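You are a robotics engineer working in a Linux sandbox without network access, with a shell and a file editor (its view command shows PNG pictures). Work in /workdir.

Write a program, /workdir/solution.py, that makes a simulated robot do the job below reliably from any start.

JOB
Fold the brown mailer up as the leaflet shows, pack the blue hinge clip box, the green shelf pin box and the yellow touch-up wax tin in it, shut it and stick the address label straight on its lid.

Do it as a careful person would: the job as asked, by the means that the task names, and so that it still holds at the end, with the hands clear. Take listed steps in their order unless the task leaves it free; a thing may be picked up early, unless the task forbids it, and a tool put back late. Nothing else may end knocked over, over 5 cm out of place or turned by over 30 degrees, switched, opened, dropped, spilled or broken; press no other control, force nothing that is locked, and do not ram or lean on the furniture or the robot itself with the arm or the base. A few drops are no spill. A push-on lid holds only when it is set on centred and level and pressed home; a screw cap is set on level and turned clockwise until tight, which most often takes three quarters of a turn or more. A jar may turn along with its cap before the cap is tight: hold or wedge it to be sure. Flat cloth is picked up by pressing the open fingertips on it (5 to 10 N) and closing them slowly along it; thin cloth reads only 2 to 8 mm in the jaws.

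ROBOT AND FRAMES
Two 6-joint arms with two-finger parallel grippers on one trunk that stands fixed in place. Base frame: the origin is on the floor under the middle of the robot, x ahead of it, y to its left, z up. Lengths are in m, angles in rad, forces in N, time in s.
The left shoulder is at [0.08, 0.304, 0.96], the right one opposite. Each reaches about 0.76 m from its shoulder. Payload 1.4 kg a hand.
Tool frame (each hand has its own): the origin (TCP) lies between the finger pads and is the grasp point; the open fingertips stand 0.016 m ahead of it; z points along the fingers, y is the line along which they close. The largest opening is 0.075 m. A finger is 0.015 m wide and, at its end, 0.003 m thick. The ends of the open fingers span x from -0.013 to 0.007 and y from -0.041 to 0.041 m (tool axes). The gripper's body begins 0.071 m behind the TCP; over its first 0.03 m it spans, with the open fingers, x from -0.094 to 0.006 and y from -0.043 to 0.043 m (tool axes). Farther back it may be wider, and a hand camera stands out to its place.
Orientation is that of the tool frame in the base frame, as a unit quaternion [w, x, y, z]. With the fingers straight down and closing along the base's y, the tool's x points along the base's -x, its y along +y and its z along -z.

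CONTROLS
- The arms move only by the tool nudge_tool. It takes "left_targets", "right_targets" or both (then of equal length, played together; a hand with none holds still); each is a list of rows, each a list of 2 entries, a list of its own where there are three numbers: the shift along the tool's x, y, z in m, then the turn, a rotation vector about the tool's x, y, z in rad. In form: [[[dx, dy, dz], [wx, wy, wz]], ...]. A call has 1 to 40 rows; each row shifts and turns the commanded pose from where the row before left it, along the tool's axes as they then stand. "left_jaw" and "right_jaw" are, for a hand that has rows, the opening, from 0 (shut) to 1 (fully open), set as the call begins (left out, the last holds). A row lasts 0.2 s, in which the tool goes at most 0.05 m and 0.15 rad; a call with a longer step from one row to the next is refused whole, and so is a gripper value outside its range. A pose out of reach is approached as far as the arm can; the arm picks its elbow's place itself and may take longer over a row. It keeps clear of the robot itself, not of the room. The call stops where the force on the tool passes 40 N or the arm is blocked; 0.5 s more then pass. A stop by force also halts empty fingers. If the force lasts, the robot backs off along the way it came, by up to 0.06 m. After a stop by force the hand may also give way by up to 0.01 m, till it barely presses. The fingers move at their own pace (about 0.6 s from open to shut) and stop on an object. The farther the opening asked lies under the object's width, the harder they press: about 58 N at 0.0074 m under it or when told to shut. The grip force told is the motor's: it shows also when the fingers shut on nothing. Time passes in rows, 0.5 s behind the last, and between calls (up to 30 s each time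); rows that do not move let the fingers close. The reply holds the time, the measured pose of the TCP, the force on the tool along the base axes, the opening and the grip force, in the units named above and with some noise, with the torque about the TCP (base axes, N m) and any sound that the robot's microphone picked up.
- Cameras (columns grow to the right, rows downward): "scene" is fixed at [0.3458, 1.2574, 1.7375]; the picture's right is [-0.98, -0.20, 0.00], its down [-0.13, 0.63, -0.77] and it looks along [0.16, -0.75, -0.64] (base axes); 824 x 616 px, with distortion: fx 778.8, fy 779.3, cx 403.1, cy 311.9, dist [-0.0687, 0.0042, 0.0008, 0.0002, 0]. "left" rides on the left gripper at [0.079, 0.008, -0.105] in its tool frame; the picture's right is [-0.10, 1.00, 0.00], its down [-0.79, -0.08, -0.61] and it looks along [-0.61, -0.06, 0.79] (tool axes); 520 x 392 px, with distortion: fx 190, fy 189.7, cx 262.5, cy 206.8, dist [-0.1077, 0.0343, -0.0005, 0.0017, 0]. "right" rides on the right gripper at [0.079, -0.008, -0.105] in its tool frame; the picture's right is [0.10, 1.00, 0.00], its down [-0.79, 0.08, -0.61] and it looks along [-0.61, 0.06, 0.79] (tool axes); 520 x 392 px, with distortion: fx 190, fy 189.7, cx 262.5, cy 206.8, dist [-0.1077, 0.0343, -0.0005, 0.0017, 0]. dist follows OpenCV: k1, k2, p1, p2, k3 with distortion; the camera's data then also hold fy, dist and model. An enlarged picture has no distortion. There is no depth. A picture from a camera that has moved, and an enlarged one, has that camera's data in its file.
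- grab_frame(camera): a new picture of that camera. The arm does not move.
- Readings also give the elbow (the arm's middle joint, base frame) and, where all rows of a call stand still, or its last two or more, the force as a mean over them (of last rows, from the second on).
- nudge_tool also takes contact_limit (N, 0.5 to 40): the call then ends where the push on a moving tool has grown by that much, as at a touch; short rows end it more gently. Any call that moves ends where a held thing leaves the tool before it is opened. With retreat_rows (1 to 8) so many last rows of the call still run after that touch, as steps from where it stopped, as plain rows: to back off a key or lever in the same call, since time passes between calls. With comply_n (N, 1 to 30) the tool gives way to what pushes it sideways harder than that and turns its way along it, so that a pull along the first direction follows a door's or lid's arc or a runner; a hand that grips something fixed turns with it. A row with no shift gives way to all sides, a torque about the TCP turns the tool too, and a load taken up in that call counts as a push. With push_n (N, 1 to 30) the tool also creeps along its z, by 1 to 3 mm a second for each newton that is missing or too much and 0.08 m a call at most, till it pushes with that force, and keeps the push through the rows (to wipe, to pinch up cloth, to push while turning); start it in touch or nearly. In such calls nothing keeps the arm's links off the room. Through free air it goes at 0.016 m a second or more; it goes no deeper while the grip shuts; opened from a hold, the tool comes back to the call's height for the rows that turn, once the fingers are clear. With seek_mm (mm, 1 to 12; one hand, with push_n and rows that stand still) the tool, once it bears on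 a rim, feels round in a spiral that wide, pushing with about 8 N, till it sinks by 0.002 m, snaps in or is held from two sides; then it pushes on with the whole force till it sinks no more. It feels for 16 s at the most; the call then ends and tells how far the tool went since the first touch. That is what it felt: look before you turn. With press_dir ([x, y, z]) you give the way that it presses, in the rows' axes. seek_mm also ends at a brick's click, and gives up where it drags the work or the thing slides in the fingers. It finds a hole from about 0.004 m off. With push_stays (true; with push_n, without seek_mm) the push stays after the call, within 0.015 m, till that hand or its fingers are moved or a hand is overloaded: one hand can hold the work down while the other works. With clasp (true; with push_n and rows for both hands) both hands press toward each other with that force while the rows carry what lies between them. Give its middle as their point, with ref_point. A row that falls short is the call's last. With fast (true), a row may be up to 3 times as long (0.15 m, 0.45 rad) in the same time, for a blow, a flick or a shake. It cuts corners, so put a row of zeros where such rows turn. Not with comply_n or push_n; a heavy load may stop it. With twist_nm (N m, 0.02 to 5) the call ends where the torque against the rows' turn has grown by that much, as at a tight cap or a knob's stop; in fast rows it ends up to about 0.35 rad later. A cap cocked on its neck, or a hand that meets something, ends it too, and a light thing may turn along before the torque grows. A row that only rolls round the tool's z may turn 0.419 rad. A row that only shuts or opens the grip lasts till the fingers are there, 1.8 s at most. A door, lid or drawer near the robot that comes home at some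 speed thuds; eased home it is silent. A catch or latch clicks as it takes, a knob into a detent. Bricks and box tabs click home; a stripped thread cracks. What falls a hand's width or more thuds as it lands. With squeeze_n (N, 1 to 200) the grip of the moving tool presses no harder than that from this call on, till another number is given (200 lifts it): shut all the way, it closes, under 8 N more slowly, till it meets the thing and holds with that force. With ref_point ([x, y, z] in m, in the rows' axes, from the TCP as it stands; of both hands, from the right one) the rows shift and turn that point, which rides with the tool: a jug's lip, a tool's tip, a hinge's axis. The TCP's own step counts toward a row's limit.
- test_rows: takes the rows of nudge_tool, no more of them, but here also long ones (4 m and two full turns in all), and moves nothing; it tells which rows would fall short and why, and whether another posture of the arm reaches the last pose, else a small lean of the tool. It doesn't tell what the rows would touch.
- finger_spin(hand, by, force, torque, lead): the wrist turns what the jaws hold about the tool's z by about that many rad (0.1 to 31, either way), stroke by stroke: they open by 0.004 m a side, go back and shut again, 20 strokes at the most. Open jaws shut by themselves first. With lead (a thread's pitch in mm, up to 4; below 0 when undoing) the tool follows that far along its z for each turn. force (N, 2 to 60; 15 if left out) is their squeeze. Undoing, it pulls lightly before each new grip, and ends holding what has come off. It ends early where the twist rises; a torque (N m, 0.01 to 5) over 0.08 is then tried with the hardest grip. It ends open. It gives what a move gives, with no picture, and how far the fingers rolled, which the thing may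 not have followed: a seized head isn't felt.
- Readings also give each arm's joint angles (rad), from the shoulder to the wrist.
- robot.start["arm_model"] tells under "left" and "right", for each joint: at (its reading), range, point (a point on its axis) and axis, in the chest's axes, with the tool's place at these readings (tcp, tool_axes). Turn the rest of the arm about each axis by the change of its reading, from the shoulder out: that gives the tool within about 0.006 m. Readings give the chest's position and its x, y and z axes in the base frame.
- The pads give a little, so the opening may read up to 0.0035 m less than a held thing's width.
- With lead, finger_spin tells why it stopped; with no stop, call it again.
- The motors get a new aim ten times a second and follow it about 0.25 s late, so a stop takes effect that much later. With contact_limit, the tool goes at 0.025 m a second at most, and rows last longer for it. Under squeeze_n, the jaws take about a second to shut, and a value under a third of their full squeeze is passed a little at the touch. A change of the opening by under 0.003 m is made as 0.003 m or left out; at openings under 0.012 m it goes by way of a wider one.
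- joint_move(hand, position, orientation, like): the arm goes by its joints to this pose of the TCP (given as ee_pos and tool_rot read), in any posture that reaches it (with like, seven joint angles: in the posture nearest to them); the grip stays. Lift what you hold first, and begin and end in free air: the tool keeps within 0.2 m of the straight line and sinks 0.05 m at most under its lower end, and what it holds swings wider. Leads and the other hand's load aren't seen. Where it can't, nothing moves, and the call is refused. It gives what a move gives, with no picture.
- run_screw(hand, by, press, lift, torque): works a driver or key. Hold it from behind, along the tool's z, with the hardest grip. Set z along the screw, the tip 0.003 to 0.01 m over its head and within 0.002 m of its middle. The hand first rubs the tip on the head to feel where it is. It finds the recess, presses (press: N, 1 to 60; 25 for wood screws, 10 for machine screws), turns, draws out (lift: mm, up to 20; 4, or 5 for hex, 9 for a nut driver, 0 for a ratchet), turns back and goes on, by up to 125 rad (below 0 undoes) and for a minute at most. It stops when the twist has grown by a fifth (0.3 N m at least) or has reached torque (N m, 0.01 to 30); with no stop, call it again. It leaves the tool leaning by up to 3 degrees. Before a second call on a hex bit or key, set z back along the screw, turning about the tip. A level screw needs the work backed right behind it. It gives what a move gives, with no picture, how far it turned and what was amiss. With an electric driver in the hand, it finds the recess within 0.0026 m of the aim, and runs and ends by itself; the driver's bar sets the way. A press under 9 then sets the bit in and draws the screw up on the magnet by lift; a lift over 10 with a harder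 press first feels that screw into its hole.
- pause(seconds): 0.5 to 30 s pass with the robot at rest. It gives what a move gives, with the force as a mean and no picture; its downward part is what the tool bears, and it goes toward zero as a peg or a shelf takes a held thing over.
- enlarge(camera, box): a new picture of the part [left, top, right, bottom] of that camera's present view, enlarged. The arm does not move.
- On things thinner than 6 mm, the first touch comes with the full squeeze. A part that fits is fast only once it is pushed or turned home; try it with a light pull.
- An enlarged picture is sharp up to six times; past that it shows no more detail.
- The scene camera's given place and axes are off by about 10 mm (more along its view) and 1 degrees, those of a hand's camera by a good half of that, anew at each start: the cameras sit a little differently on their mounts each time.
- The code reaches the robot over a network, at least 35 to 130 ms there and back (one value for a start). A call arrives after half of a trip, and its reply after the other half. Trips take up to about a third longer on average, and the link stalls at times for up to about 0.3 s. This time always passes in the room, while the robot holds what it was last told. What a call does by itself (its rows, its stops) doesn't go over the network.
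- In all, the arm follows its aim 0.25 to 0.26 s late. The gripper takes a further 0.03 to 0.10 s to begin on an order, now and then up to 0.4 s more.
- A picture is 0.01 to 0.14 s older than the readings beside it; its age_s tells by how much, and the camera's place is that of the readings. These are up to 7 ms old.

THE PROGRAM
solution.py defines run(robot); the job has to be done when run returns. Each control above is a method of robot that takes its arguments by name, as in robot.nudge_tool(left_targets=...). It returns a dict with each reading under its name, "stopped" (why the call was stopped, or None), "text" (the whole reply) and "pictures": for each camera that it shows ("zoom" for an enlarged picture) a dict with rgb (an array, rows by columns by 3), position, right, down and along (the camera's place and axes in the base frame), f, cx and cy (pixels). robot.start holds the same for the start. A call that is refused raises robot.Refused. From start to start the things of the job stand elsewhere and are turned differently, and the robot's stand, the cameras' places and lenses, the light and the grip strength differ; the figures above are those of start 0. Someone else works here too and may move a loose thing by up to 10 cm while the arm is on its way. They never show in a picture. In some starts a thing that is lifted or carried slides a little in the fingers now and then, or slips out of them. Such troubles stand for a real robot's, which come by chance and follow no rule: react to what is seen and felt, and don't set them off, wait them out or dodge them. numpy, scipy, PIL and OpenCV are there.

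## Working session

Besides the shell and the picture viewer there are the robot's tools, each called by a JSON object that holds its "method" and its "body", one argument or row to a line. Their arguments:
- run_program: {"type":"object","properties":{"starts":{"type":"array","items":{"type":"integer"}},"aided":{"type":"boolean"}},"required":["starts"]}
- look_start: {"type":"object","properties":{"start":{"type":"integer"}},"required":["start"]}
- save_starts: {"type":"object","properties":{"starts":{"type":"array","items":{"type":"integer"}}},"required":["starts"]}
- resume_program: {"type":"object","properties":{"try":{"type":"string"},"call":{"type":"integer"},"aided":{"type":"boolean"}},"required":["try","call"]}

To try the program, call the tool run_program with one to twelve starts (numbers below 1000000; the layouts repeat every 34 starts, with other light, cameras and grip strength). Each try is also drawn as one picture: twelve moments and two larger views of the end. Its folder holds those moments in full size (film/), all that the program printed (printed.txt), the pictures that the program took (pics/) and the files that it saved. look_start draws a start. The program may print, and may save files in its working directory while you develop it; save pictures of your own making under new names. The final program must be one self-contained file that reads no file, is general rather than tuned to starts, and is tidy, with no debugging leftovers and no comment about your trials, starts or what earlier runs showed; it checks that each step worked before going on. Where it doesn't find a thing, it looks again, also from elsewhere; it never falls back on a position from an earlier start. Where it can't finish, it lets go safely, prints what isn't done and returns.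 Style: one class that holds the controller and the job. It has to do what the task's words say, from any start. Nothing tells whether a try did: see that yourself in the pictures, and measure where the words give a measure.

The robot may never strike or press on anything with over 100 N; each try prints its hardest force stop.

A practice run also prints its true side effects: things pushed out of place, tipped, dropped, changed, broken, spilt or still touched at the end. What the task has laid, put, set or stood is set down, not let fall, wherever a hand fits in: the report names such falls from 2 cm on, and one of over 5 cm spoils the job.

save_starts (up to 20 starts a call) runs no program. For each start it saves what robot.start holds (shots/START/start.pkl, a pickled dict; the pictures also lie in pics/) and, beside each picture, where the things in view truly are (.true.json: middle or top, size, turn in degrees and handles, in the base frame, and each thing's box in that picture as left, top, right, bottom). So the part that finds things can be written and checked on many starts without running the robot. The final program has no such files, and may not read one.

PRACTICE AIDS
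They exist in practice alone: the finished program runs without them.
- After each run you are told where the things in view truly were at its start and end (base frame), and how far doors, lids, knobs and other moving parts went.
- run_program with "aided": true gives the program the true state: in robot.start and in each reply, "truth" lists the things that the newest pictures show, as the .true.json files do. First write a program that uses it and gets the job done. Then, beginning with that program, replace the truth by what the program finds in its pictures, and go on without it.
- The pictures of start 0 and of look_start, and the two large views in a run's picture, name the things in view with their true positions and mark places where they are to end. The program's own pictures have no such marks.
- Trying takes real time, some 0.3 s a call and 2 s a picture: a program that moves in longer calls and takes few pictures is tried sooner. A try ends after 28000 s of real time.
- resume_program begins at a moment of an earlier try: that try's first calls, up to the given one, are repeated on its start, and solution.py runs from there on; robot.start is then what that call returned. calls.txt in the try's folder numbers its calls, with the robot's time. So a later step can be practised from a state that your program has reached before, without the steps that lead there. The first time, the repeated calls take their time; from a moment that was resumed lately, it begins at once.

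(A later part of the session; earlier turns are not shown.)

```bash
cd /workdir && awk '/== sides/,/== flaps/' runs/083_start7/log.txt | grep -v "off \[" | cut -c1-170
```

```text
== sides call 408 t=758
411 blue true [523 520 749] 26 tilt0 err [8 8] -0 inbox [-461 83 9] -66 
413 blue true [523 520 749] 26 tilt0 err [-10 -3] -0 inbox [-461 83 9] -66 
415 blue true [523 520 749] 26 tilt0 err [-9 -5] -0 inbox [-461 83 9] -66 
417 around l tip[-464 87 8] err[-1 0 1] F[-0 1 -1] f6  dbox[-5 12 0]
418 width 0.0512 l tip[-464 87 6] err[-0 -0 -1] F[-0 0 -0] f5  dbox[-5 12 0]
422 track 0.75 n626  |  dbox[-5 14 0]
424 track 0.72 n305  |  dbox[-4 14 -0]
432 down l tip[27 6 14] err[-2 -1 -1] F[0 1 0] f3  dbox[-4 14 -0]
433 set l tip[30 10 12] err[-2 -1 2] F[0 0 1] f4  dbox[-4 15 -0]
437 track 0.67 n296  |  dbox[-6 11 1]
437 inside 0.68   dbox[-6 11 1]
437 blue true [460 19 752] 1 tilt0 err [54 496] 24 inbox [37 2 12] 89 
440 green true [621 421 748] -78 tilt0 err [-7 -2] -90 inbox [-359 177 8] 10 
442 green true [621 421 748] -78 tilt0 err [-9 -3] -90 inbox [-359 177 8] 10 
444 green true [621 421 748] -78 tilt0 err [-7 -5] 89 inbox [-359 177 8] 10 
448 around l tip[-365 179 9] err[0 0 1] F[-1 2 -1] f5  dbox[-6 11 1]
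449 width 0.063 l tip[-364 180 9] err[0 2 1] F[-0 1 -1] f4  dbox[-6 11 1]
453 track 0.73 n592  |  dbox[-5 14 0]
455 track 0.69 n278  |  dbox[-2 15 -1]
461 down l tip[-25 23 15] err[-1 -1 1] F[0 0 0] f2  dbox[-2 15 -1]
462 set l tip[-23 42 14] err[0 1 4] F[0 0 1] f4  dbox[-1 16 -1]
466 track 0.67 n257  |  dbox[-6 11 1]
466 inside 0.76   dbox[-6 11 1]
466 green true [486 82 751] -87 tilt0 err [128 334] -82 inbox [-27 29 11] 1 
469 yellow true [434 551 748] 126 tilt0 err [-10 -2] 50 inbox [-498 -7 8] 34 
471 yellow true [434 551 748] 126 tilt0 err [-13 -3] 50 inbox [-498 -7 8] 34 
473 yellow true [434 551 748] 126 tilt0 err [-13 -3] 56 inbox [-498 -7 8] 34 
477 around l tip[-501 -16 6] err[0 2 0] F[-0 0 -1] f2  dbox[-6 11 1]
478 width 0.0468 l tip[-502 -17 5] err[-0 1 -1] F[-0 -0 1] f2  dbox[-6 11 1]
482 track 0.74 n608  |  dbox[-4 14 0]
484 track 0.72 n293  |  dbox[-2 15 -0]
491 down l tip[-27 -18 14] err[-1 0 0] F[0 1 -1] f2  dbox[-2 15 -0]
492 set l tip[-27 -14 9] err[-1 -2 0] F[0 1 -1] f4  dbox[-2 15 -0]
496 track 0.65 n288  |  dbox[-6 11 1]
496 inside 0.48   dbox[-6 11 1]
496 yellow true [439 83 751] 93 tilt0 err [-18 465] 89 inbox [-30 -18 11] 1 
== packed call 496 t=880
499 track 0.73 n540 lw:-25 rw:2 lid:-1 |  dbox[-5 12 0]
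   IK 504 left [0.004 0.090] [-0.06 0.63 1.33 1.14 0.68 -2.06]
   IK 505 left [0.009 0.215] [-0.03 0.84 1.16 1.27 0.69 -2.06]
   IK 506 left [0.004 0.088] [0.05 0.97 0.96 1.45 0.69 -2.06]
506 pinched l tip[-113 59 120] err[-4 -9 -0] F[1 1 -2] f14 lw=-20 dbox[-6 12 0]
507 turned l tip[-89 28 120] err[-3 -6 -2] F[0 1 1] f14 lw=91 dbox[-6 12 0]
512 settled l tip[-40 50 122] err[2 1 0] F[0 -1 2] f14 lw=162 lid=-6 dbox[-6 12 0]
513 dwelt l tip[-40 50 122] err[2 1 0] F[0 -2 3] f13  dbox[-6 12 0]
517 track 0.73 n195 lw:94 lid:-1 | lw=96 lid=-1 dbox[-5 12 1]
523 track 0.75 n526  |  dbox[-6 12 0]
530 pinched r tip[114 56 117] err[3 -2 -4] F[-1 1 -1] f15 lw=87 rw=3 dbox[-5 12 0]
531 turned r tip[88 29 118] err[1 -6 -3] F[0 -0 1] f14 lid=1 rw=91 dbox[-5 13 1]
536 settled r tip[40 51 123] err[-2 2 1] F[0 -3 3] f14 lid=-6 rw=159 dbox[-5 13 1]
537 dwelt r tip[39 51 123] err[-3 2 1] F[0 -2 3] f15  dbox[-5 13 1]
541 track 0.75 n242 rw:98 lid:-1 | lid=-2 rw=95 dbox[-6 13 0]
547 track 0.77 n534  | liw=98 dbox[-5 11 1]
== wings call 547 t=982
555 pinched r tip[27 60 193] err[2 -0 -8] F[0 -0 1] f15 tf=11 dbox[-6 16 1]
556 turned r tip[35 32 176] err[10 6 -1] F[2 -6 2] f16 lid=1 tf=74 dbox[-6 17 1]
558 leant r tip[35 3 175] err[10 7 -1] F[1 -4 0] f16 lid=12 tf=60 dbox[-6 17 1] tilt1
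559 opened r tip[32 -3 169] err[7 5 3] F[1 -3 -1] f15 tf=57 dbox[-6 17 1]
560 push 90 r tip[31 -3 158] err[6 9 10] F[-1 1 -7] f14 lid=10 tf=80 dbox[-6 17 1]
561 push 105 r tip[32 -4 137] err[7 5 -3] F[1 -1 -5] f15 lid=12 tf=117 dbox[-6 17 1]
565 track 0.76 n255 tf:61 lid:5 | bw=91 lid=0 tf=63 dbox[-7 14 -0]
571 track 0.77 n503 lid:4 |  dbox[-5 11 0]
== flaps call 571 t=1034
```

```bash
cd /workdir && for d in runs/08[23]_start*; do echo "# $d"; awk '/== packed/,/== shut/' $d/log.txt | grep -E " [lr]w=" | sed -E 's/tip\[[^]]*\] err\[[^]]*\] F\[[^]]*\]//; s/dbox.*//' | cut -c1-80 | tr '\n' ';' | tr -s ' ' | cut -c1-900; echo; done
```

```text
# runs/082_start17
540 pinched l f15 lw=-15 ;541 turned l f15 lw=90 ;546 settled l f16 lw=156 lid=-6 ;551 track 0.76 n193 lw:88 lid:-2 | lw=92 lid=-1 ;564 pinched r f15 rw=2 ;565 turned r f13 lid=0 rw=91 ;570 settled r f15 lid=-6 rw=157 ;575 track 0.76 n225 rw:89 lid:-3 | lid=-1 rw=93 ;

# runs/082_start2

# runs/082_start21
553 pinched l f15 bw=89 lw=-21 ;554 turned l f14 lw=90 ;559 settled l f14 bw=88 lw=159 lid=-6 ;564 track 0.74 n188 lw:92 lid:-2 | lw=95 lid=-2 ;577 pinched r f15 rw=-2 ;578 turned r f15 rw=90 ;583 settled r f15 lid=-6 rw=157 ;588 track 0.76 n185 rw:89 lid:-3 | lid=-1 rw=93 ;

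# runs/082_start9

# runs/083_start0

# runs/083_start10
502 pinched l f15 lw=-27 ;503 turned l f16 lw=90 ;508 settled l f15 fw=90 lw=158 lid=-6 ;513 track 0.76 n184 lw:92 lid:-2 | lw=93 lid=-1 ;527 turned r f17 lid=0 rwt=79 rw=92 ;532 settled r f15 lid=-6 rw=156 ;537 track 0.75 n209 rw:85 lid:-2 | lid=-1 rw=90 ;

# runs/083_start12

# runs/083_start2
601 pinched l f15 lw=-18 ;602 turned l f14 lw=91 ;607 settled l f14 lw=159 lid=-6 ;612 track 0.73 n177 lw:92 lid:-2 | lw=94 lid=-2 ;625 pinched r f16 lw=89 rw=-7 ;626 turned r f16 lid=0 rw=91 ;631 settled r f15 lid=-6 rw=161 ;636 track 0.77 n209 rw:96 lid:-2 | lid=-1 rw=96 ;725 slid l f6 lw=94 tf=101 ;

# runs/083_start20

# runs/083_start27
552 pinched l f15 lw=-29 ;553 turned l f14 lw=90 ;558 settled l f14 lw=160 lid=-6 ;563 track 0.75 n196 lw:91 lid:-1 | lw=94 lid=-1 ;576 pinched r f16 rw=5 ;577 turned r f15 lid=1 rw=90 ;582 settled r f15 lid=-6 rw=162 ;587 track 0.77 n225 rw:93 lid:-2 | lid=-1 rw=96 ;

# runs/083_start33

# runs/083_start5

# runs/083_start7
506 pinched l f14 lw=-20 ;507 turned l f14 lw=91 ;512 settled l f14 lw=162 lid=-6 ;517 track 0.73 n195 lw:94 lid:-1 | lw=96 lid=-1 ;530 pinched r f15 lw=87 rw=3 ;531 turned r f14 lid=1 rw=91 ;536 settled r f14 lid=-6 rw=159 ;541 track 0.75 n242 rw:98 lid:-1 | lid=-2 rw=95 ;750 recog 0.76 n451 lid:86 tf:84 | lw=89 ;

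# runs/083_start9
```

```bash
cd /workdir && awk '/== packed/,0' runs/083_start9/log.txt | cut -c1-170 | head -70; echo; grep -v "off \[" runs/083_start20/log.txt | cut -c1-170 | tail -40
```

```text
== packed call 544 t=990
547 track 0.73 n506 lw:-31 rw:-6 lid:-0 |  dbox[-11 -6 2]
   IK 552 left [0.006 0.135] [-0.12 0.47 1.58 0.93 0.74 -2.06]
   IK 553 left [0.018 0.418] [-0.10 0.69 1.42 1.08 0.72 -2.06]
   IK 554 left [0.014 0.323] [-0.03 0.78 1.30 1.23 0.71 -2.06]
   IK 555 left [0.014 0.323] [-0.03 0.78 1.30 1.23 0.71 -2.06]
   IK 556 left [0.014 0.323] [-0.03 0.78 1.30 1.23 0.71 -2.06]
   IK 557 left [0.017 0.386] [-0.08 0.72 1.39 1.13 0.72 -2.06]
   IK 558 left [0.013 0.295] [-0.13 0.51 1.53 0.98 0.71 -2.06]
559 track 0.71 n182 lw:-32 lid:-2 |  dbox[-8 -5 1]
   IK 560 left [0.006 0.144] [-0.12 0.46 1.59 0.92 0.75 -2.06]
   IK 561 left [0.018 0.430] [-0.10 0.68 1.44 1.06 0.72 -2.06]
   IK 562 left [0.015 0.339] [-0.03 0.77 1.33 1.21 0.72 -2.06]
   IK 563 left [0.015 0.339] [-0.03 0.77 1.33 1.21 0.72 -2.06]
   IK 564 left [0.015 0.339] [-0.03 0.77 1.33 1.21 0.72 -2.06]
   IK 565 left [0.017 0.400] [-0.08 0.71 1.40 1.11 0.72 -2.06]
   IK 566 left [0.013 0.305] [-0.13 0.51 1.54 0.97 0.72 -2.06]
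567 track 0.70 n187 lw:-33 lid:-2 |  dbox[-9 -5 2]
   IK 568 left [0.007 0.157] [-0.12 0.45 1.61 0.88 0.75 -2.06]
   IK 569 left [0.019 0.452] [-0.10 0.67 1.46 1.02 0.72 -2.06]
   IK 570 left [0.016 0.367] [-0.02 0.75 1.36 1.17 0.72 -2.06]
   IK 571 left [0.016 0.367] [-0.02 0.75 1.36 1.17 0.72 -2.06]
   IK 572 left [0.016 0.367] [-0.02 0.75 1.36 1.17 0.72 -2.06]
   IK 573 left [0.018 0.423] [-0.07 0.69 1.43 1.07 0.72 -2.06]
   IK 574 left [0.014 0.322] [-0.12 0.50 1.56 0.93 0.72 -2.06]
575 track 0.70 n188 lw:-36 lid:-2 |  dbox[-9 -4 1]
   IK 576 left [0.003 0.064] [-0.10 0.40 1.68 0.80 0.80 -2.06]
   IK 577 left [0.022 0.503] [-0.09 0.64 1.52 0.95 0.73 -2.06]
   IK 578 left [0.018 0.430] [-0.02 0.71 1.44 1.10 0.73 -2.06]
   IK 579 left [0.018 0.430] [-0.02 0.71 1.44 1.10 0.73 -2.06]
   IK 580 left [0.018 0.430] [-0.02 0.71 1.44 1.10 0.73 -2.06]
   IK 581 left [0.020 0.478] [-0.07 0.66 1.49 1.00 0.73 -2.06]
   IK 582 left [0.016 0.372] [-0.11 0.48 1.60 0.87 0.74 -2.06]
583 track 0.70 n188 lw:-36 lid:-2 |  dbox[-9 -4 1]
   IK 584 left [0.003 0.063] [-0.10 0.40 1.68 0.80 0.80 -2.06]
   IK 585 left [0.022 0.503] [-0.09 0.64 1.52 0.95 0.73 -2.06]
   IK 586 left [0.018 0.430] [-0.02 0.71 1.44 1.10 0.73 -2.06]
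   IK 587 left [0.018 0.430] [-0.02 0.71 1.44 1.10 0.73 -2.06]
   IK 588 left [0.018 0.430] [-0.02 0.71 1.44 1.10 0.73 -2.06]
   IK 589 left [0.020 0.478] [-0.07 0.66 1.49 1.00 0.73 -2.06]
   IK 590 left [0.016 0.373] [-0.11 0.48 1.60 0.87 0.74 -2.06]
591 track 0.70 n187 lw:-35 lid:-2 |  dbox[-8 -4 1]
Traceback (most recent call last):
  File "solution.py", line 2266, in attempt
    try: f()
         ~^^
  File "solution.py", line 2190, in work
    self.fold_wings()
    ~~~~~~~~~~~~~~~^^
  File "solution.py", line 2121, in fold_wings
    for attempt in tries(5, lambda: self.angles[name] > 84, f'the {name} does not stay in'):
                   ~~~~~^^^^^^^^^^^^^^^^^^^^^^^^^^^^^^^^^^^^^^^^^^^^^^^^^^^^^^^^^^^^^^^^^^^
  File "solution.py", line 814, in tries
    raise Unfinished(failure)
<run_path>.Unfinished: the left wing does not stay in


389 recog 0.67 n168 low:52 lwt:35 liw:60 | lbe=86 lfe=86 liw=41 low=62 lwt=59 dbox[-0 15 0]
391 over l tip[-108 4 63] err[10 -3 4] F[-1 -0 1] f19 low=56 lwt=52 dbox[-0 15 0]
393 rolled l tip[-69 19 31] err[7 -7 -5] F[1 0 -0] f19 lbe=90 lfe=90 liw=56 low=90 lwt=78 dbox[-0 15 0]
394 shut 0.0088 32.5 l tip[-89 22 30] err[5 -4 0] F[-0 2 -2] f19 fw=88 liw=106 lwt=74 dbox[-0 15 0]
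   !! 397 heard: click, click
397 rubbed l tip[-91 23 18] err[8 -3 3] F[-8 1 -5] f19 liw=100 lwt=81 dbox[-1 15 0]
402 recog 0.71 n208 low:89 lwt:80 liw:100 | bw=89 dbox[-3 14 1]
408 track 0.73 n510  |  dbox[-5 15 1]
== sides call 408 t=760
   IK 409 left [0.003 0.010] [-0.54 0.57 1.03 1.54 1.57 -0.00]
411 blue true [385 493 749] -148 tilt0 err [-11 -4] -2 inbox [-481 -44 9] -61 
413 blue true [385 493 749] -148 tilt0 err [-25 -15] -2 inbox [-481 -44 9] -61 
415 blue true [385 493 749] -148 tilt0 err [-10 -7] -2 inbox [-481 -44 9] -61 
421 around l tip[-482 -41 8] err[3 3 -1] F[0 -1 1] f5  dbox[-5 15 1]
422 width 0.0516 l tip[-482 -41 8] err[3 3 -1] F[0 -1 2] f4  dbox[-5 15 1]
426 track 0.76 n616  |  dbox[-4 16 1]
428 track 0.69 n282  |  dbox[-4 16 -0]
439 down l tip[31 7 16] err[4 -2 -1] F[-0 1 -1] f5  dbox[-4 16 -0]
440 set l tip[29 8 14] err[-0 -5 3] F[0 1 -1] f7  dbox[-4 16 -0]
444 track 0.66 n227  |  dbox[-6 12 1]
444 inside 0.74   dbox[-6 12 1]
444 blue true [457 -17 752] -178 tilt0 err [-82 503] 28 inbox [31 0 12] 89 
447 green true [237 407 748] 133 tilt0 err [-14 -4] 90 inbox [-404 -197 8] 40 
Traceback (most recent call last):
  File "solution.py", line 2266, in attempt
    try: f()
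         ~^^
  File "solution.py", line 2188, in work
    self.pack(item)
    ~~~~~~~~~^^^^^^
  File "solution.py", line 2103, in pack
    self.set_aside(item)
    ~~~~~~~~~~~~~~^^^^^^
  File "solution.py", line 1864, in set_aside
    self.draw(item)
    ~~~~~~~~~^^^^^^
  File "solution.py", line 1859, in draw
    raise Unfinished(f'the {item.name} is out of reach')
<run_path>.Unfinished: the green shelf pin box is out of reach
```

```bash
cd /workdir && ls runs/083_start2/p6[0-9][0-9]*.png; sed -n 612,628p runs/083_start2/calls.txt | cut -c1-200; cat mont.py; ls runs/083_start2/film
```

```text
runs/083_start2/p612_left.png
runs/083_start2/p617_left.png
runs/083_start2/p618_right.png
runs/083_start2/p636_right.png
runs/083_start2/p641_left.png
runs/083_start2/p642_right.png
runs/083_start2/p659_right.png
runs/083_start2/p672_right.png
runs/083_start2/p677_left.png
runs/083_start2/p678_right.png
runs/083_start2/p697_left.png
runs/083_start2/p698_left.png
runs/083_start2/p699_right.png
612 1039.5 s grab_frame
613 1041.9 s nudge_tool
614 1043.2 s nudge_tool
615 1045.6 s nudge_tool
616 1046.6 s nudge_tool
617 1046.6 s grab_frame
618 1046.7 s grab_frame
619 1049.2 s nudge_tool
620 1050.3 s nudge_tool
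621 1052.9 s nudge_tool
622 1054.5 s nudge_tool
623 1057.8 s nudge_tool
624 1059.7 s nudge_tool
625 1063.3 s nudge_tool
626 1067.6 s nudge_tool
627 1069.2 s nudge_tool
628 1072.2 s nudge_tool
import sys,cv2,numpy as np
def mont(files,out,cols=3,w=520,labels=True):
    ims=[]
    for f in files:
        im=cv2.imread(f) if isinstance(f,str) else f
        h=int(im.shape[0]*w/im.shape[1]); im=cv2.resize(im,(w,h),interpolation=cv2.INTER_AREA if w<im.shape[1] else cv2.INTER_CUBIC)
        if labels and isinstance(f,str):
            p=f.split('/'); t=(p[-3] if len(p)>2 else '')+'/'+p[-1][:-4]
            cv2.putText(im,t,(3,14),0,0.45,(0,0,0),3); cv2.putText(im,t,(3,14),0,0.45,(0,255,255),1)
        ims.append(im)
    H=max(i.shape[0] for i in ims); rows=(len(ims)+cols-1)//cols
    o=np.zeros((rows*H,cols*w,3),np.uint8)
    for k,i in enumerate(ims): o[k//cols*H:k//cols*H+i.shape[0],k%cols*w:(k%cols+1)*w]=i
    cv2.imwrite(out,o)
if __name__=='__main__':
    mont(sys.argv[4:],sys.argv[1],int(sys.argv[2]),int(sys.argv[3]))
00_0s.png
01_53s.png
02_100s.png
03_141s.png
04_225s.png
05_361s.png
06_560s.png
07_729s.png
08_900s.png
09_1058s.png
10_1318s.png
11_1577s.png
```

```bash
cd /workdir && python3 mont.py m.png 2 700 runs/083_start2/p636_right.png runs/083_start2/film/09_1058s.png runs/083_start2/p677_left.png runs/083_start2/film/11_1577s.png
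```

```text
(no output)
```

View /workdir/m.png

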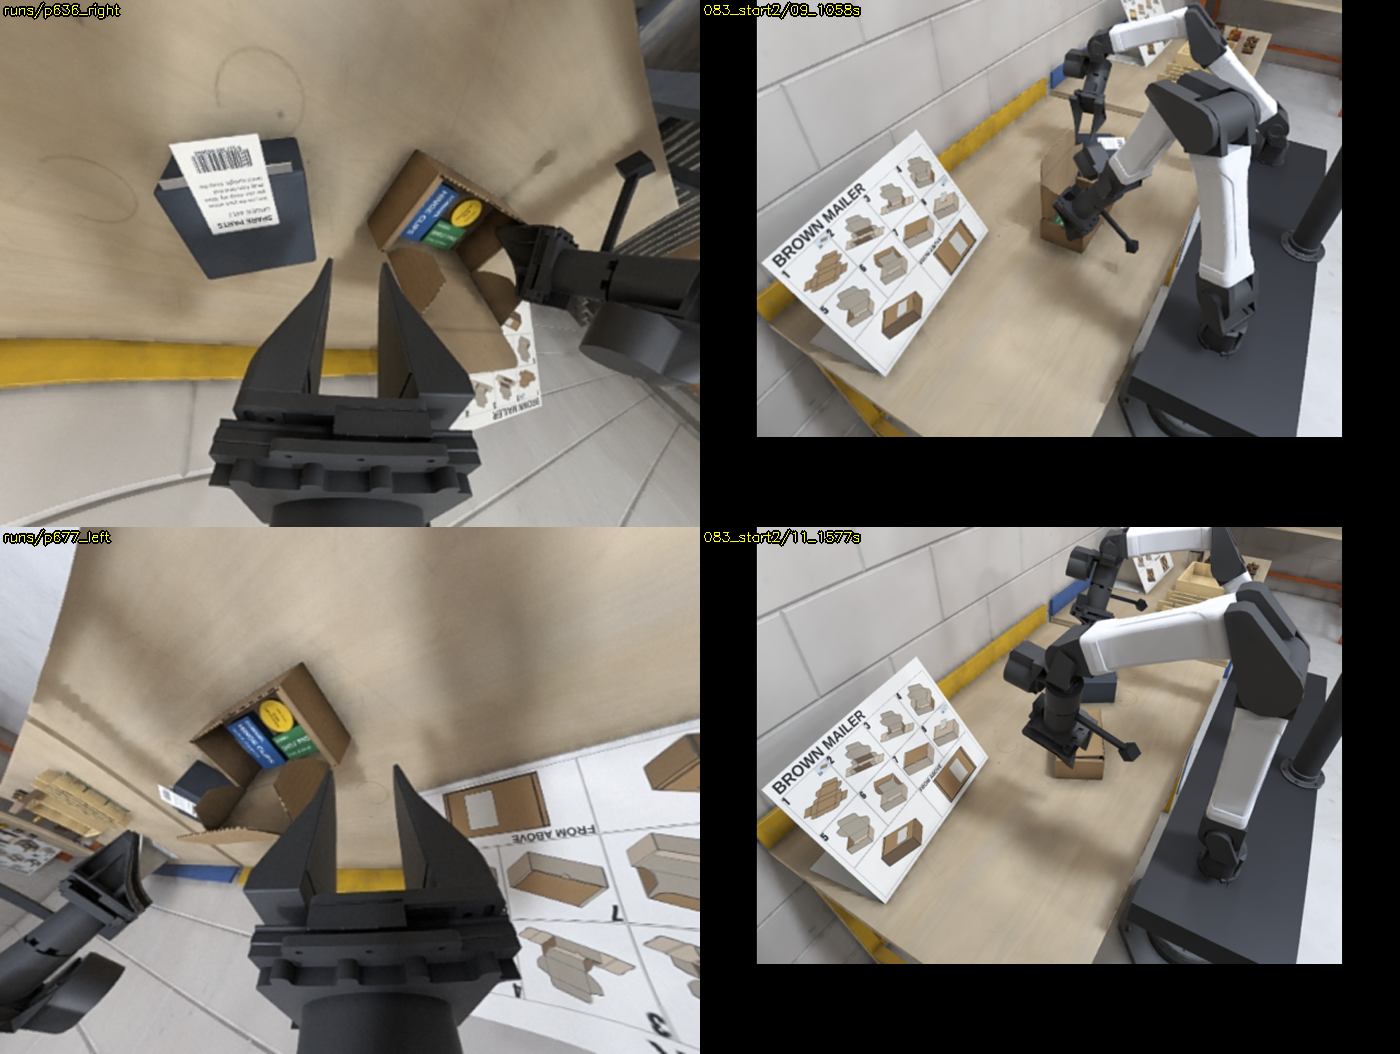

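```bash
cd /workdir && for d in runs/082_start17 runs/082_start21 runs/083_start10 runs/083_start27; do echo "# $d"; awk '/== flaps/,/== shut/' $d/log.txt | cut -c1-130; done
```

```text
# runs/082_start17
== flaps call 604 t=1034
607 entered r tip[28 32 152] err[3 -5 0] F[-0 1 -6] f7 lid=11 tf=117 dbox[-3 9 1]
608 wedged r tip[28 21 141] err[3 2 -6] F[0 1 -4] f6 tf=125 dbox[-3 9 1]
609 moved 1.8 r tip[28 -0 129] err[3 10 6] F[-1 2 -7] f5 lid=27 dbox[-3 9 1]
610 moved 3.6 r tip[29 -25 96] err[4 -4 -5] F[-0 2 -5] f5 lid=54 tf=114 dbox[-3 9 1]
611 moved 1.8 r tip[29 -23 82] err[4 4 2] F[-0 1 -2] f5 lid=64 dbox[-4 15 1]
   !! 612 stopped in row 1 (right hand): the held thing left the tool; the commanded pose is now the measured one
613 over r tip[27 -24 79] err[2 2 0] F[-1 -0 -2] f5 lid=70 tf=103 dbox[-4 17 1]
614 in r tip[28 -33 79] err[3 5 0] F[-0 -2 -1] f4  dbox[-4 16 -0]
615 down r tip[31 -48 56] err[6 -5 -3] F[-1 -0 -13] f16 lid=91 tf=88 dbox[-1 9 -2]
624 recog 0.75 n516 lid:89 tf:88 |  dbox[-4 11 1]
== shut call 624 t=1069
# runs/082_start21
== flaps call 617 t=1096
620 entered r tip[26 32 145] err[1 -6 -7] F[-0 1 -5] f4 lid=8 tf=127 dbox[-8 8 0]
621 wedged r tip[28 22 138] err[3 1 -10] F[1 -0 -2] f4 lid=11 tf=132 dbox[-8 7 0]
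622 moved 1.8 r tip[28 -0 126] err[3 9 4] F[-0 0 -5] f7 lid=26 dbox[-8 4 -1]
623 moved 3.3 r tip[28 -13 105] err[3 8 4] F[-0 1 -5] f3 lid=41 tf=131 dbox[-8 4 -1]
624 moved 4.2 r tip[29 -29 73] err[4 -2 -7] F[1 -0 -2] f7 lid=70 tf=121 dbox[-8 5 0]
625 over r tip[28 -31 74] err[3 -6 -4] F[-0 -1 -1] f6 lid=74 tf=110 dbox[-8 7 0]
626 in r tip[25 -31 81] err[0 7 2] F[-1 -1 -3] f4 lid=65 tf=104 dbox[-9 3 -1]
627 down r tip[27 -41 58] err[2 2 -1] F[-0 -1 -11] f13 lid=91 tf=88 dbox[-7 -1 -2]
634 recog 0.74 n514 lid:88 tf:88 |  dbox[-9 7 1]
== shut call 634 t=1128
# runs/083_start10
== flaps call 567 t=1045
570 entered r tip[27 32 142] err[2 -7 -11] F[-0 1 -5] f5 lid=7 tf=124 dbox[-7 -4 2]
571 wedged r tip[26 26 138] err[1 4 -11] F[-0 1 -5] f6 lid=10 tf=132 dbox[-7 -4 2]
572 moved 1.8 r tip[28 1 126] err[3 11 3] F[-1 2 -7] f3 lid=26 dbox[-6 -7 -0]
573 moved 3.4 r tip[30 -16 101] err[5 5 -0] F[-0 1 -5] f4 lid=45 tf=128 dbox[-5 -9 -0]
574 moved 3.1 r tip[28 -23 77] err[3 4 -3] F[-1 1 -4] f4 lid=64 dbox[-6 -6 1]
575 over r tip[26 -26 77] err[1 -0 -2] F[-1 -0 -3] f7 lid=69 tf=118 dbox[-7 -5 1]
576 in r tip[23 -30 82] err[-2 8 3] F[-0 -2 -2] f4 lid=64 tf=104 dbox[-7 -6 -0]
577 down r tip[25 -41 57] err[0 2 -2] F[0 -1 -13] f13 lid=91 tf=88 dbox[-6 -11 -1]
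584 recog 0.73 n498 lid:89 tf:87 |  dbox[-9 -5 1]
== shut call 584 t=1078
# runs/083_start27
== flaps call 616 t=1071
619 entered r tip[29 29 139] err[4 -8 -12] F[0 1 -4] f4 lid=7 tf=126 dbox[-12 5 2]
620 wedged r tip[29 23 137] err[4 3 -10] F[1 -0 -2] f6 lid=11 tf=132 dbox[-11 5 2]
621 moved 1.8 r tip[31 -2 125] err[6 7 2] F[-1 1 -5] f6 lid=26 tf=131 dbox[-10 -0 1]
622 moved 2.6 r tip[30 -9 110] err[5 13 9] F[-1 1 -5] f5 lid=35 tf=134 dbox[-10 -0 1]
623 moved 5.2 r tip[29 -18 87] err[4 10 7] F[-1 -0 -6] f7 lid=54 dbox[-10 -0 1]
624 moved 6.7 r tip[28 -19 85] err[3 8 5] F[-0 -1 -8] f6 lid=56 dbox[-10 -0 1]
625 over r tip[30 -28 78] err[5 -2 -1] F[-0 -2 -1] f8 lid=68 tf=125 dbox[-11 -0 1]
626 in r tip[28 -30 82] err[3 8 3] F[-0 -2 -2] f4 lid=62 tf=104 dbox[-11 -0 1]
627 down r tip[30 -42 58] err[5 1 -1] F[-1 0 -14] f16 lid=91 tf=88 dbox[-8 -4 -0]
634 recog 0.78 n521 lid:89 tf:88 |  dbox[-12 5 2]
== shut call 634 t=1105
```

```bash
cd /workdir && grep -n "^def " src/c_vision.py; sed -n '/^def measure_mailer/,/^def search_mailer/p' src/c_vision.py; sed -n '/^def colour_inside/,/^$/p' src/c_vision.py
```

```text
6:def make_view(picture):
24:def project(view, points):
35:def in_picture(view, uv, margin=4):
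39:def sample(image, uv, fill=1):
45:def level_grid(x_range, y_range, z, cell):
51:def blank_candidates(view, count=10, cell=0.005):
80:def visible_rims(view, frames):
104:def edge_strength(view, a, b, kind, side, reach):
128:def fit_mailer(views, box, angles, free=None, box_slack=(0.01, 0.05), camera_slack=(0.002, 0.006),
182:def evidence(fit):
186:def scan_crease(views, box, angles, name, span, step=2.5):
203:def measure_mailer(views, box, angles, spans, guess=(), slack=(0.008, 0.06)):
216:def search_mailer(views, box, angles):
224:def colour_inside(view, box, colour, z):
231:def locate_blank(view):
238:def climb(score, start, steps, rounds):
251:def along_outline(corners, step):
263:def colour_share(view, colour):
271:def item_layers(view, item):
277:def item_contrast(view, layers, item, place, reach):
285:def locate_item(view, item, near=None, floor=BENCH):
314:def locate_label(view, z=FEEDER[2] + BENCH):
339:def fit_label(view, guess, on_feeder):
358:def locate_leaflet(views):
383:def bench_map(views, box):
def measure_mailer(views, box, angles, spans, guess=(), slack=(0.008, 0.06)):
    """The box's pose and the angles of the creases named, each of which lies near its guess or anywhere in its span."""
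    free, angles = {**dict.fromkeys(guess, 6), **dict.fromkeys(spans, 12)}, {**angles, **dict(guess)}
    best = max((fit_mailer(views, box, angles, free, slack, widths=WIDTHS[first:]) for first in (0, 3, 5)), key=evidence)
    for name, span in [*spans.items()] * min(len(spans), 2):
        for view, placed in zip(views, best.poses):
            view.pose = placed
        fits = [fit_mailer(views, best.box, {**best.angles, name: angle}, free, slack, widths=(2, 1.5, 1.5))
                for angle in scan_crease(views, best.box, best.angles, name, span)[:2]]
        best = max([best] + fits, key=evidence)
    return best


def search_mailer(views, box, angles):
def colour_inside(view, box, colour, z):
    """The area that shows the colour within the box's walls, taken at this height."""
    cell = 0.002
    level = apply(box, level_grid((-0.086, 0.086), (-0.05, 0.05), z, cell))
    return (sample(colour_share(view, colour), project(view, level), 0) > 0.5).sum() * cell ** 2
```

```bash
cd /workdir && awk '/== dragged/,0' runs/083_start12/log.txt | cut -c1-150 | head -60; for d in runs/082_start17 runs/083_start27 runs/083_start10; do echo "# $d"; awk '/== walls/,/== ears/' $d/log.txt | grep -E "deep|track.*e:" | cut -c1-150; done
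```

```text
== dragged call 109 t=146
115 rim [51.  -1.3] l tip[-127 81 3] err[1 1 1] F[6 0 -4] f17  dbox[1 6 -1]
116 lifted [36.6 35. ] l tip[-113 81 39] err[-2 1 -1] F[3 0 -1] f19 lbe=43 dbox[1 6 -1]
117 left l tip[-135 78 44] err[-0 -2 -1] F[0 0 -1] f19 lbe=17 dbox[1 6 -1]
120 track 0.56 n280 bw:-1 lbe:13 |  dbox[-1 8 -1]
134 dwelt l tip[-122 65 24] err[-0 4 -2] F[0 -1 -1] f17 bw=98 lbe=-15 lw=-58 dbox[3 10 -2]
139 track 0.54 n279 bw:50 lbe:1 | bw=52 lbe=2 lw=-30 dbox[0 7 0]
145 settled l tip[-69 23 33] err[1 6 2] F[-1 -6 -5] f17 bw=141 lbe=-16 dbox[0 7 0]
147 dwelt l tip[-70 16 29] err[-0 -1 -2] F[-1 -9 -10] f16 bw=147 lbe=-29 lid=-10 dbox[0 7 0]
151 track 0.59 n302 bw:85 lbe:-9 | bw=87 lbe=-8 lw=-26 lid=-1 dbox[-0 7 -0]
157 settled l tip[-69 23 33] err[1 5 1] F[-1 -5 -4] f17 bw=142 lbe=-19 lw=-24 lid=-3 dbox[-0 7 -0]
159 dwelt l tip[-71 17 29] err[-1 -1 -2] F[-1 -9 -11] f17 bw=147 lbe=-30 lid=-10 dbox[-0 7 -0]
163 track 0.59 n299 bw:86 lbe:-9 | bw=87 lbe=-9 lid=-1 dbox[0 7 -0]
169 track 0.61 n676  | rbe=-14 dbox[1 6 -0]
173 dragged l tip[-126 -28 3] err[-1 9 0] F[1 2 -10] f10  dbox[-0 5 -2]
173 dragged r tip[126 -28 4] err[1 3 1] F[-1 5 -11] f10  dbox[-0 5 -2]
177 track 0.60 n676  |  dbox[1 5 -1]
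183 rim [50.5 -1.2] l tip[-127 -81 3] err[2 -1 0] F[6 0 -1] f19 bw=85 dbox[1 5 -1]
184 lifted [36.1 35.7] l tip[-113 -80 40] err[-2 -0 -1] F[3 -0 1] f19 lfe=45 dbox[1 5 -1]
185 left l tip[-133 -79 45] err[2 1 -0] F[-0 -0 1] f20 lfe=19 dbox[1 5 -1]
188 track 0.56 n253 fw:-0 lfe:19 |  dbox[0 7 -0]
202 dwelt l tip[-123 -65 19] err[-1 -9 -7] F[-3 -0 5] f20 fw=99 lfe=-10 dbox[1 6 1]
   !! 204 stopped in row 1 (right hand): the force on the tool passed its limit at 40 N (the readings are from after the stop); the commanded pose is 
209 track 0.60 n278 fw:57 lfe:2 | fw=57 lfe=2 dbox[-0 6 -1]
211 behind l tip[-51 -104 35] err[-1 -2 -1] F[-0 0 -0] f20 lfe=4 dbox[-0 6 -1]
214 settled l tip[-50 -19 30] err[0 -1 1] F[7 9 -10] f19 fw=145 lfe=-24 rfe=-22 dbox[-0 7 -1]
216 dwelt l tip[-49 -17 28] err[1 1 -1] F[5 10 -12] f20 fw=148 lfe=-33 rfe=-32 dbox[0 8 -1]
220 track 0.57 n260 fw:87 lfe:-10 | fw=88 lfe=-11 rfe=-16 dbox[2 5 -0]
== walls call 220 t=395
230 deep l tip[-79 50 27] err[0 1 1] F[-2 0 2] f21 bw=79 lbe=126 lw=-28 dbox[2 3 -1]
231 shut 0.0083 l tip[-78 51 26] err[2 -2 0] F[1 0 0] f20 bw=86 lbe=168 dbox[2 3 -1]
234 track 0.62 n233 lbe:83 bw:84 | lbe=85 dbox[-0 8 0]
239 deep l tip[-78 -52 23] err[2 -3 -3] F[2 4 2] f20 bw=84 fw=93 lfe=10 dbox[15 26 -11]
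240 shut 0.0084 l tip[-75 -55 28] err[5 -3 2] F[-2 -0 2] f20 fw=88 lfe=4 dbox[15 26 -11]
243 track 0.64 n211 lfe:5 fw:87 |  dbox[0 8 0]
250 track 0.60 n647  | fw=83 dbox[0 7 -0]
255 slid r tip[47 -57 35] err[2 1 -1] F[-0 -0 0] f2 bw=82 fw=88 dbox[3 7 -2] tilt1
261 track 0.60 n644  |  dbox[0 5 -1]
269 deep l tip[-80 -57 23] err[-0 -8 -3] F[4 6 0] f18 fw=96 lfe=11 dbox[14 20 -10]
270 shut 0.0 l tip[-75 -55 28] err[4 -2 2] F[-2 -0 2] f18 fw=88 lfe=4 dbox[14 21 -10]
273 track 0.59 n220 lfe:5 fw:86 |  dbox[1 8 -0]
279 track 0.61 n641  | fw=86 dbox[1 7 0]
284 slid r tip[48 -58 35] err[3 0 -1] F[-0 -0 0] f6 bw=80 fw=89 dbox[5 6 -2]
290 track 0.58 n648  |  dbox[0 6 -0]
298 deep l tip[-82 -59 22] err[-2 -10 -4] F[6 7 -1] f16 fw=96 lfe=13 dbox[12 21 -8]
299 shut 0.0 l tip[-75 -55 29] err[4 -2 3] F[-1 -0 2] f18 fw=88 lfe=5 dbox[12 21 -8]
302 track 0.57 n216 lfe:9 fw:86 |  dbox[1 9 1]
308 track 0.59 n640  | fw=86 dbox[0 7 -0]
313 slid r tip[49 -59 35] err[4 -0 -1] F[-0 -0 1] f2 fw=90 dbox[5 6 -2]
319 track 0.56 n646  |  dbox[0 7 -0]
327 deep l tip[-82 -60 22] err[-2 -11 -4] F[6 7 -2] f16 fw=96 lfe=15 dbox[12 20 -8]
328 shut 0.0 l tip[-75 -56 29] err[5 -2 3] F[-1 -0 2] f18 fw=88 lfe=5 dbox[12 20 -8]
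331 track 0.56 n218 lfe:5 fw:87 |  dbox[0 10 0]
337 track 0.57 n638  | fw=86 dbox[0 7 -1]
342 slid r tip[48 -59 35] err[3 -0 -1] F[-0 0 0] f6 bw=78 fw=89 dbox[3 5 -1] tilt1
348 track 0.56 n651  |  dbox[1 6 0]
356 deep l tip[-79 -55 23] err[1 -5 -3] F[2 5 1] f16 fw=96 lfe=11 dbox[13 22 -10]
357 shut 0.0 l tip[-75 -55 29] err[5 -2 3] F[-2 -0 2] f18 fw=88 lfe=5 dbox[13 22 -10]
360 track 0.58 n223 lfe:6 fw:88 |  dbox[-1 10 1]
Traceback (most recent call last):
# runs/082_start17
211 deep l tip[-77 48 26] err[3 -1 0] F[-1 2 0] f19 bw=80 lbe=128 lw=-32 dbox[-1 6 -0]
215 track 0.67 n231 lbe:78 bw:82 | bw=84 lbe=79 dbox[-3 9 1]
220 deep l tip[-78 -52 24] err[2 -3 -2] F[2 5 2] f18 fw=96 lfe=12 dbox[12 25 -8]
224 track 0.67 n206 lfe:10 fw:87 |  dbox[-3 9 1]
249 deep l tip[-80 -48 26] err[-0 0 -0] F[-3 -0 2] f18 fw=80 lfe=128 dbox[-1 8 1]
253 track 0.66 n229 lfe:95 fw:85 | fw=85 lfe=94 dbox[-3 9 1]
277 deep r tip[77 50 26] err[-3 -1 0] F[-2 1 -0] f17 rbe=123 dbox[-1 7 1]
281 track 0.60 n239 rbe:78 bw:84 | bw=86 rbe=79 dbox[-0 10 -1]
285 deep r tip[78 -49 27] err[-2 1 1] F[1 -1 1] f17 fw=79 rfe=131 dbox[-0 10 -1]
289 track 0.62 n230 rfe:84 fw:85 | rfe=83 dbox[-0 9 0]
# runs/083_start27
220 deep l tip[-77 49 26] err[3 -1 -0] F[-2 -1 1] f18 bw=81 lbe=122 lw=-33 dbox[-9 4 2]
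224 track 0.66 n238 lbe:74 bw:83 | lbe=76 dbox[-12 6 3]
229 deep l tip[-77 49 25] err[3 -2 -1] F[-2 -0 1] f17 bw=84 lbe=127 dbox[-12 6 3]
233 track 0.66 n234 lbe:93 bw:85 | bw=87 lbe=93 dbox[-12 6 3]
238 deep l tip[-78 -50 24] err[1 -2 -2] F[1 4 2] f16 bw=84 fw=95 lfe=10 dbox[-0 22 -7]
242 track 0.66 n215 lfe:4 fw:86 |  dbox[-12 3 3]
251 deep l tip[-77 -48 26] err[2 1 0] F[-2 -1 2] f19 fw=80 lfe=125 dbox[-10 1 3]
255 track 0.64 n235 lfe:96 fw:84 | lfe=94 dbox[-12 2 3]
279 deep r tip[78 51 27] err[-2 1 1] F[1 0 1] f19 bw=80 rbe=126 dbox[-11 -2 2]
283 track 0.63 n252 rbe:76 bw:84 | rbe=78 dbox[-10 1 1]
288 deep r tip[80 51 25] err[1 1 -1] F[1 0 0] f20 bw=82 rbe=124 dbox[-10 1 1]
292 track 0.63 n254 rbe:90 bw:86 | bw=88 rbe=91 dbox[-10 1 1]
297 deep r tip[80 -49 26] err[0 1 0] F[2 -1 1] f19 fw=80 rfe=129 dbox[-10 1 1]
301 track 0.66 n255 rfe:86 fw:86 | fw=84 rfe=86 dbox[-10 0 1]
# runs/083_start10
212 deep l tip[-79 49 26] err[0 -1 0] F[-3 -0 2] f18 bw=80 lbe=121 lw=-34 dbox[-6 -6 1]
216 track 0.70 n218 lbe:82 bw:85 | lbe=84 dbox[-8 -4 2]
220 deep l tip[-79 -46 26] err[1 2 0] F[-3 -1 3] f19 fw=81 lfe=125 dbox[-8 -4 2]
224 track 0.70 n216 lfe:80 fw:79 | fw=86 lfe=82 dbox[-7 -3 1]
249 deep r tip[79 51 26] err[-1 1 -0] F[2 -0 2] f21 bw=80 rbe=120 dbox[-6 -7 1]
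253 track 0.61 n217 rbe:83 bw:85 | bw=87 rbe=86 dbox[-4 -7 0]
258 deep r tip[81 -53 24] err[1 -1 -2] F[3 -1 2] f21 fw=80 rfe=130 dbox[-4 -7 0]
262 track 0.65 n238 rfe:90 fw:85 | fw=84 rfe=88 dbox[-4 -7 1]
```

```bash
cd /workdir && grep -E "plan" runs/083_start5/log.txt; awk '/== ears/,0' runs/083_start5/log.txt | cut -c1-150 | head -48; for d in runs/08[23]_start*; do echo "$d $(grep -E '^ *[0-9]+ plan' $d/log.txt | sed 's/.*plan//; s/dbox.*//') $(awk '/== ears/,/== sides/' $d/log.txt | grep -E 'dwelt' | sed -E 's/tip.*f[0-9]+ //; s/dbox.*//' | tr '\n' ';')"; done
```

```text
 29 plan [480 -31 -90] [440 -20 -88] [440 -20 -88] [440 50 -88] [440 -20 -88]   dbox[-2 7 1]
== ears call 262 t=514
268 rim [61.3  1.6] r tip[204 0 6] err[1 0 1] F[-9 0 -3] f22  dbox[0 10 -0]
269 lifted [35.7 51.4] r tip[178 0 55] err[7 0 -4] F[-7 -0 -2] f22 riw=42 rwt=15 dbox[0 10 -0]
270 left r tip[207 -1 62] err[-1 -1 -3] F[0 0 1] f22 riw=17 rwt=2 dbox[0 10 -0]
273 around r tip[181 -20 32] err[2 0 -3] F[-0 -0 0] f22 riw=19 row=2 rwt=4 dbox[0 10 -0]
274 shut 0.0097 r tip[184 -21 35] err[0 -1 -4] F[1 -0 2] f21 riw=27 row=8 rwt=8 dbox[0 10 -0]
276 dwelt 0.0024 r tip[111 -21 98] err[12 -1 -1] F[-4 0 -1] f22 bw=70 riw=15 row=77 rwt=3 rw=69 dbox[0 10 -0]
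281 recog 0.54 n267 row:40 rwt:6 riw:13 | bw=73 riw=17 row=46 rw=38 dbox[1 10 -1]
283 over r tip[115 5 59] err[-3 -2 -0] F[-2 1 -1] f21 rbe=97 rfe=107 riw=22 row=92 rwt=9 dbox[1 10 -1]
285 rolled r tip[63 33 55] err[-13 7 19] F[-3 2 -5] f20 bw=69 fw=69 rbe=147 rfe=148 riw=47 row=105 rwt=50 dbox[-0 10 -0]
286 shut 0.0 5.3 r tip[79 54 73] err[-15 28 43] F[-1 2 -8] f22 rbe=142 rfe=142 riw=25 rwt=38 dbox[0 11 -0]
   !! 289 stopped in row 5 (right hand): the force on the tool passed its limit at 62 N (the readings are from after the stop); the commanded pose is 
291 rubbed r tip[143 21 17] err[44 -5 2] F[2 2 -7] f21 fw=71 rbe=92 rfe=87 row=84 rwt=30 dbox[-6 13 -1]
292 palm 8 r tip[141 21 16] err[42 -5 3] F[2 3 -10] f27  dbox[-6 13 -1]
293 palm 14 r tip[140 19 10] err[41 -7 -3] F[3 1 -11] f30 row=87 rwt=27 dbox[-6 13 -1]
294 palm 19 r tip[134 17 9] err[35 -9 -4] F[5 1 -14] f34 rbe=94 rfe=93 row=91 rwt=22 dbox[-6 13 -1]
295 palm 22 r tip[130 18 8] err[31 -8 -5] F[5 1 -15] f35 rbe=99 rfe=100 row=93 rwt=18 dbox[-6 13 -1]
301 recog 0.52 n200 row:60 rwt:43 riw:72 | bw=67 rbe=92 rfe=87 row=58 rwt=22 dbox[-6 17 -2]
303 over r tip[110 3 62] err[-8 -4 3] F[-0 0 0] f20 row=85 dbox[-6 17 -2]
305 rolled r tip[59 29 56] err[-17 3 20] F[-2 3 -5] f20 rbe=121 rfe=129 riw=56 row=100 rwt=44 dbox[-7 19 -1]
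306 shut 0.0332 29.5 r tip[66 33 61] err[-29 7 31] F[0 7 -9] f20 fw=69 rbe=119 riw=82 rwt=22 dbox[-8 19 -1]
309 rubbed r tip[172 24 9] err[73 -2 -6] F[-2 -3 -4] f20 rbe=72 rfe=82 riw=85 row=5 rwt=48 dbox[-8 19 -1]
314 recog 0.50 n214 row:49 rwt:43 riw:39 | rbe=87 rfe=87 riw=46 row=34 rwt=41 dbox[-16 17 -3]
316 over r tip[110 3 63] err[-8 -4 4] F[-1 1 -1] f21 riw=50 row=48 rwt=46 dbox[-16 17 -3]
318 rolled r tip[52 25 54] err[-24 -1 18] F[-1 5 -6] f21 bw=74 rbe=132 rfe=125 riw=75 row=99 rwt=31 dbox[-17 19 -2]
319 shut 0.034 26.5 r tip[56 31 60] err[-38 5 30] F[2 6 -7] f20 bw=72 rbe=128 rfe=122 riw=90 rwt=17 dbox[-18 21 0]
322 rubbed r tip[169 19 9] err[70 -7 -6] F[-1 -1 -5] f20 bw=68 rbe=72 rfe=87 riw=60 row=17 rwt=63 dbox[-18 21 0]
327 recog 0.45 n243 row:87 rwt:81 riw:100 | fw=71 rbe=92 riw=50 row=48 rwt=46 dbox[-20 23 0]
335 recog 0.55 n439 row:43 rwt:53 riw:49 |  dbox[0 11 1]
338 recog 0.55 n571 row:48 rwt:37 riw:63 |  dbox[-3 15 2]
342 over r tip[109 3 64] err[-9 -4 5] F[-1 1 -0] f20 row=58 rwt=48 dbox[-3 15 2]
344 rolled r tip[69 20 44] err[-7 -6 8] F[-2 3 -3] f20 bw=70 rbe=106 rfe=106 riw=86 row=95 rwt=36 dbox[-3 15 2]
345 shut 0.0321 28.6 r tip[80 23 45] err[-15 -3 15] F[-1 7 -8] f19 rbe=91 rfe=91 riw=110 row=90 rwt=29 dbox[-3 16 2]
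348 rubbed r tip[78 23 44] err[-21 -3 29] F[6 10 -14] f27 riw=112 dbox[-3 17 3]
   !! 351 stopped in row 3 (right hand): the held thing left the tool; the commanded pose is now the measured one
355 recog 0.51 n192 row:51 rwt:52 riw:49 | fw=72 rbe=87 rfe=87 riw=66 row=49 rwt=45 dbox[-6 11 -0]
357 over r tip[110 3 61] err[-8 -4 2] F[-1 1 -0] f19  dbox[-6 11 -0]
359 rolled r tip[68 17 32] err[-8 -9 -4] F[-2 2 -2] f20 rbe=94 rfe=94 riw=94 row=90 rwt=39 dbox[-6 11 -0]
360 shut 0.0359 29.6 r tip[75 19 34] err[-20 -7 4] F[1 4 -4] f21 bw=72 rbe=89 rfe=89 riw=111 rwt=33 dbox[-6 11 -0]
363 rubbed r tip[75 19 32] err[-24 -7 17] F[8 8 -13] f22 fw=74 riw=113 rwt=35 dbox[-4 13 1]
368 recog 0.55 n181 row:51 rwt:48 riw:47 | fw=76 rbe=86 rfe=87 riw=67 rw=10 dbox[-6 12 -2]
370 over r tip[110 3 61] err[-8 -4 2] F[-0 0 0] f23 row=50 rwt=39 dbox[-6 12 -2]
372 rolled r tip[70 16 32] err[-6 -10 -4] F[-1 1 -1] f22 bw=73 rbe=91 rfe=91 riw=90 row=89 rwt=45 dbox[-6 12 -2]
373 shut 0.0294 27.5 r tip[78 19 33] err[-16 -7 3] F[1 4 -4] f23 rbe=89 riw=112 rwt=38 dbox[-6 12 -1]
376 rubbed r tip[81 20 31] err[-18 -6 16] F[7 7 -11] f21 bw=76 fw=77 riw=114 rwt=44 dbox[-3 13 -1]
381 recog 0.51 n200 row:52 rwt:49 riw:47 | rbe=86 rfe=87 riw=67 row=56 dbox[-6 15 -1]
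388 over r tip[110 2 63] err[-8 -5 4] F[-1 1 -0] f23 lid=-2 row=50 dbox[-8 14 -1]
390 rolled r tip[69 18 30] err[-6 -8 -6] F[-1 -1 2] f22 rbe=90 rfe=89 riw=81 row=88 rwt=56 dbox[-8 14 -1]
runs/082_start17  [364 101 -131] [395 40 -131] [395 40 -78] [395 40 -78] [415 50 -84] [420 200 -84] [440 -10 -88]    321 dwelt 0.0026 r bw=81 fw=86 rbe=89 rfe=89 riw=2 row=86 rwt=2 ;375 dwelt 0.0026 l liw=4 low=90 lwt=-2 ;
runs/082_start2  [439 26 -105] [399 50 -105] [399 50 -70] [399 70 -70] [415 90 -81] [420 250 -82] [440 50 -88]    
runs/082_start21  [318 -32 -125] [395 -30 -70] [415 -20 -88] [420 120 -86] [440 -20 -88]    350 dwelt 0.0026 r rfe=89 riw=6 row=86 rwt=1 ;413 dwelt 0.0026 l liw=6 low=83 lwt=5 ;
runs/082_start9  [452 45 43] [412 120 43] [412 120 -79] [415 120 -79] [415 120 -79] [420 280 -82] [440 80 -88]    364 dwelt 0.0 r  ;381 dwelt 0.0025 r fw=87 rbe=89 rfe=89 riw=-5 row=86 rwt=0 ;433 dwelt 0.0025 l lfe=89 liw=10 lwt=5 ;
runs/083_start0  [446 114 -81] [415 120 -79] [415 120 -79] [420 270 -82] [440 70 -88]    
runs/083_start10  [477 61 32] [415 60 32] [415 60 -83] [415 60 -83] [415 60 -83] [420 210 -84] [440 0 -88]    294 dwelt 0.0023 r rbe=89 rfe=89 riw=1 row=88 rwt=-1 ;361 dwelt 0.0026 l lfe=89 liw=6 lwt=-2 ;
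runs/083_start12  [417 21 -100] [395 0 -87] [415 0 -87] [420 140 -86] [440 -20 -88]    
runs/083_start2  [439 26 -105] [395 70 -105] [395 70 -78] [395 80 -78] [415 90 -81] [420 250 -82] [440 50 -88]    352 dwelt 0.0006 r  ;369 dwelt 0.0 r  ;386 dwelt 0.0 r  ;403 dwelt 0.0025 r rfe=89 riw=-5 row=87 rwt=2 ;470 dwelt 0.0025 l lfe=89 liw=8 low=85 lwt=0 ;
runs/083_start20  [323 74 -58] [340 30 -58] [340 30 -70] [395 30 -70] [415 40 -84] [420 200 -84] [440 0 -88]    319 dwelt 0.0024 r fw=84 rfe=89 riw=1 row=87 rwt=1 ;371 dwelt 0.0024 l lfe=89 liw=8 lwt=-0 ;
runs/083_start27  [374 -18 -117] [340 -60 -117] [340 -60 -78] [395 -60 -78] [415 -20 -88] [420 90 -87] [440 -20 -88]    322 dwelt 0.0026 r rfe=89 riw=5 row=86 rwt=1 ;392 dwelt 0.0026 l liw=6 low=85 lwt=1 ;
runs/083_start33  [396 161 -57] [415 140 -77] [415 140 -77] [420 280 -82] [440 100 -88]    
runs/083_start5  [480 -31 -90] [440 -20 -88] [440 -20 -88] [440 50 -88] [440 -20 -88]    276 dwelt 0.0024 r bw=70 riw=15 row=77 rwt=3 rw=69 ;
runs/083_start7  [367 147 -107] [340 160 -107] [340 160 -62] [395 100 -62] [415 100 -80] [420 250 -82] [440 40 -88]    319 dwelt 0.0025 r fw=86 rbe=89 rfe=89 riw=-3 row=87 rwt=-1 ;371 dwelt 0.0025 l lfe=89 liw=5 lwt=1 ;
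runs/083_start9  [452 44 43] [415 120 43] [415 120 -79] [415 120 -79] [415 120 -79] [420 280 -82] [440 80 -88]    340 dwelt 0.0 r  ;357 dwelt 0.0025 r rbe=90 rfe=90 riw=-8 row=90 rwt=0 ;411 dwelt 0.0025 l lfe=89 liw=9 lwt=1 ;
```

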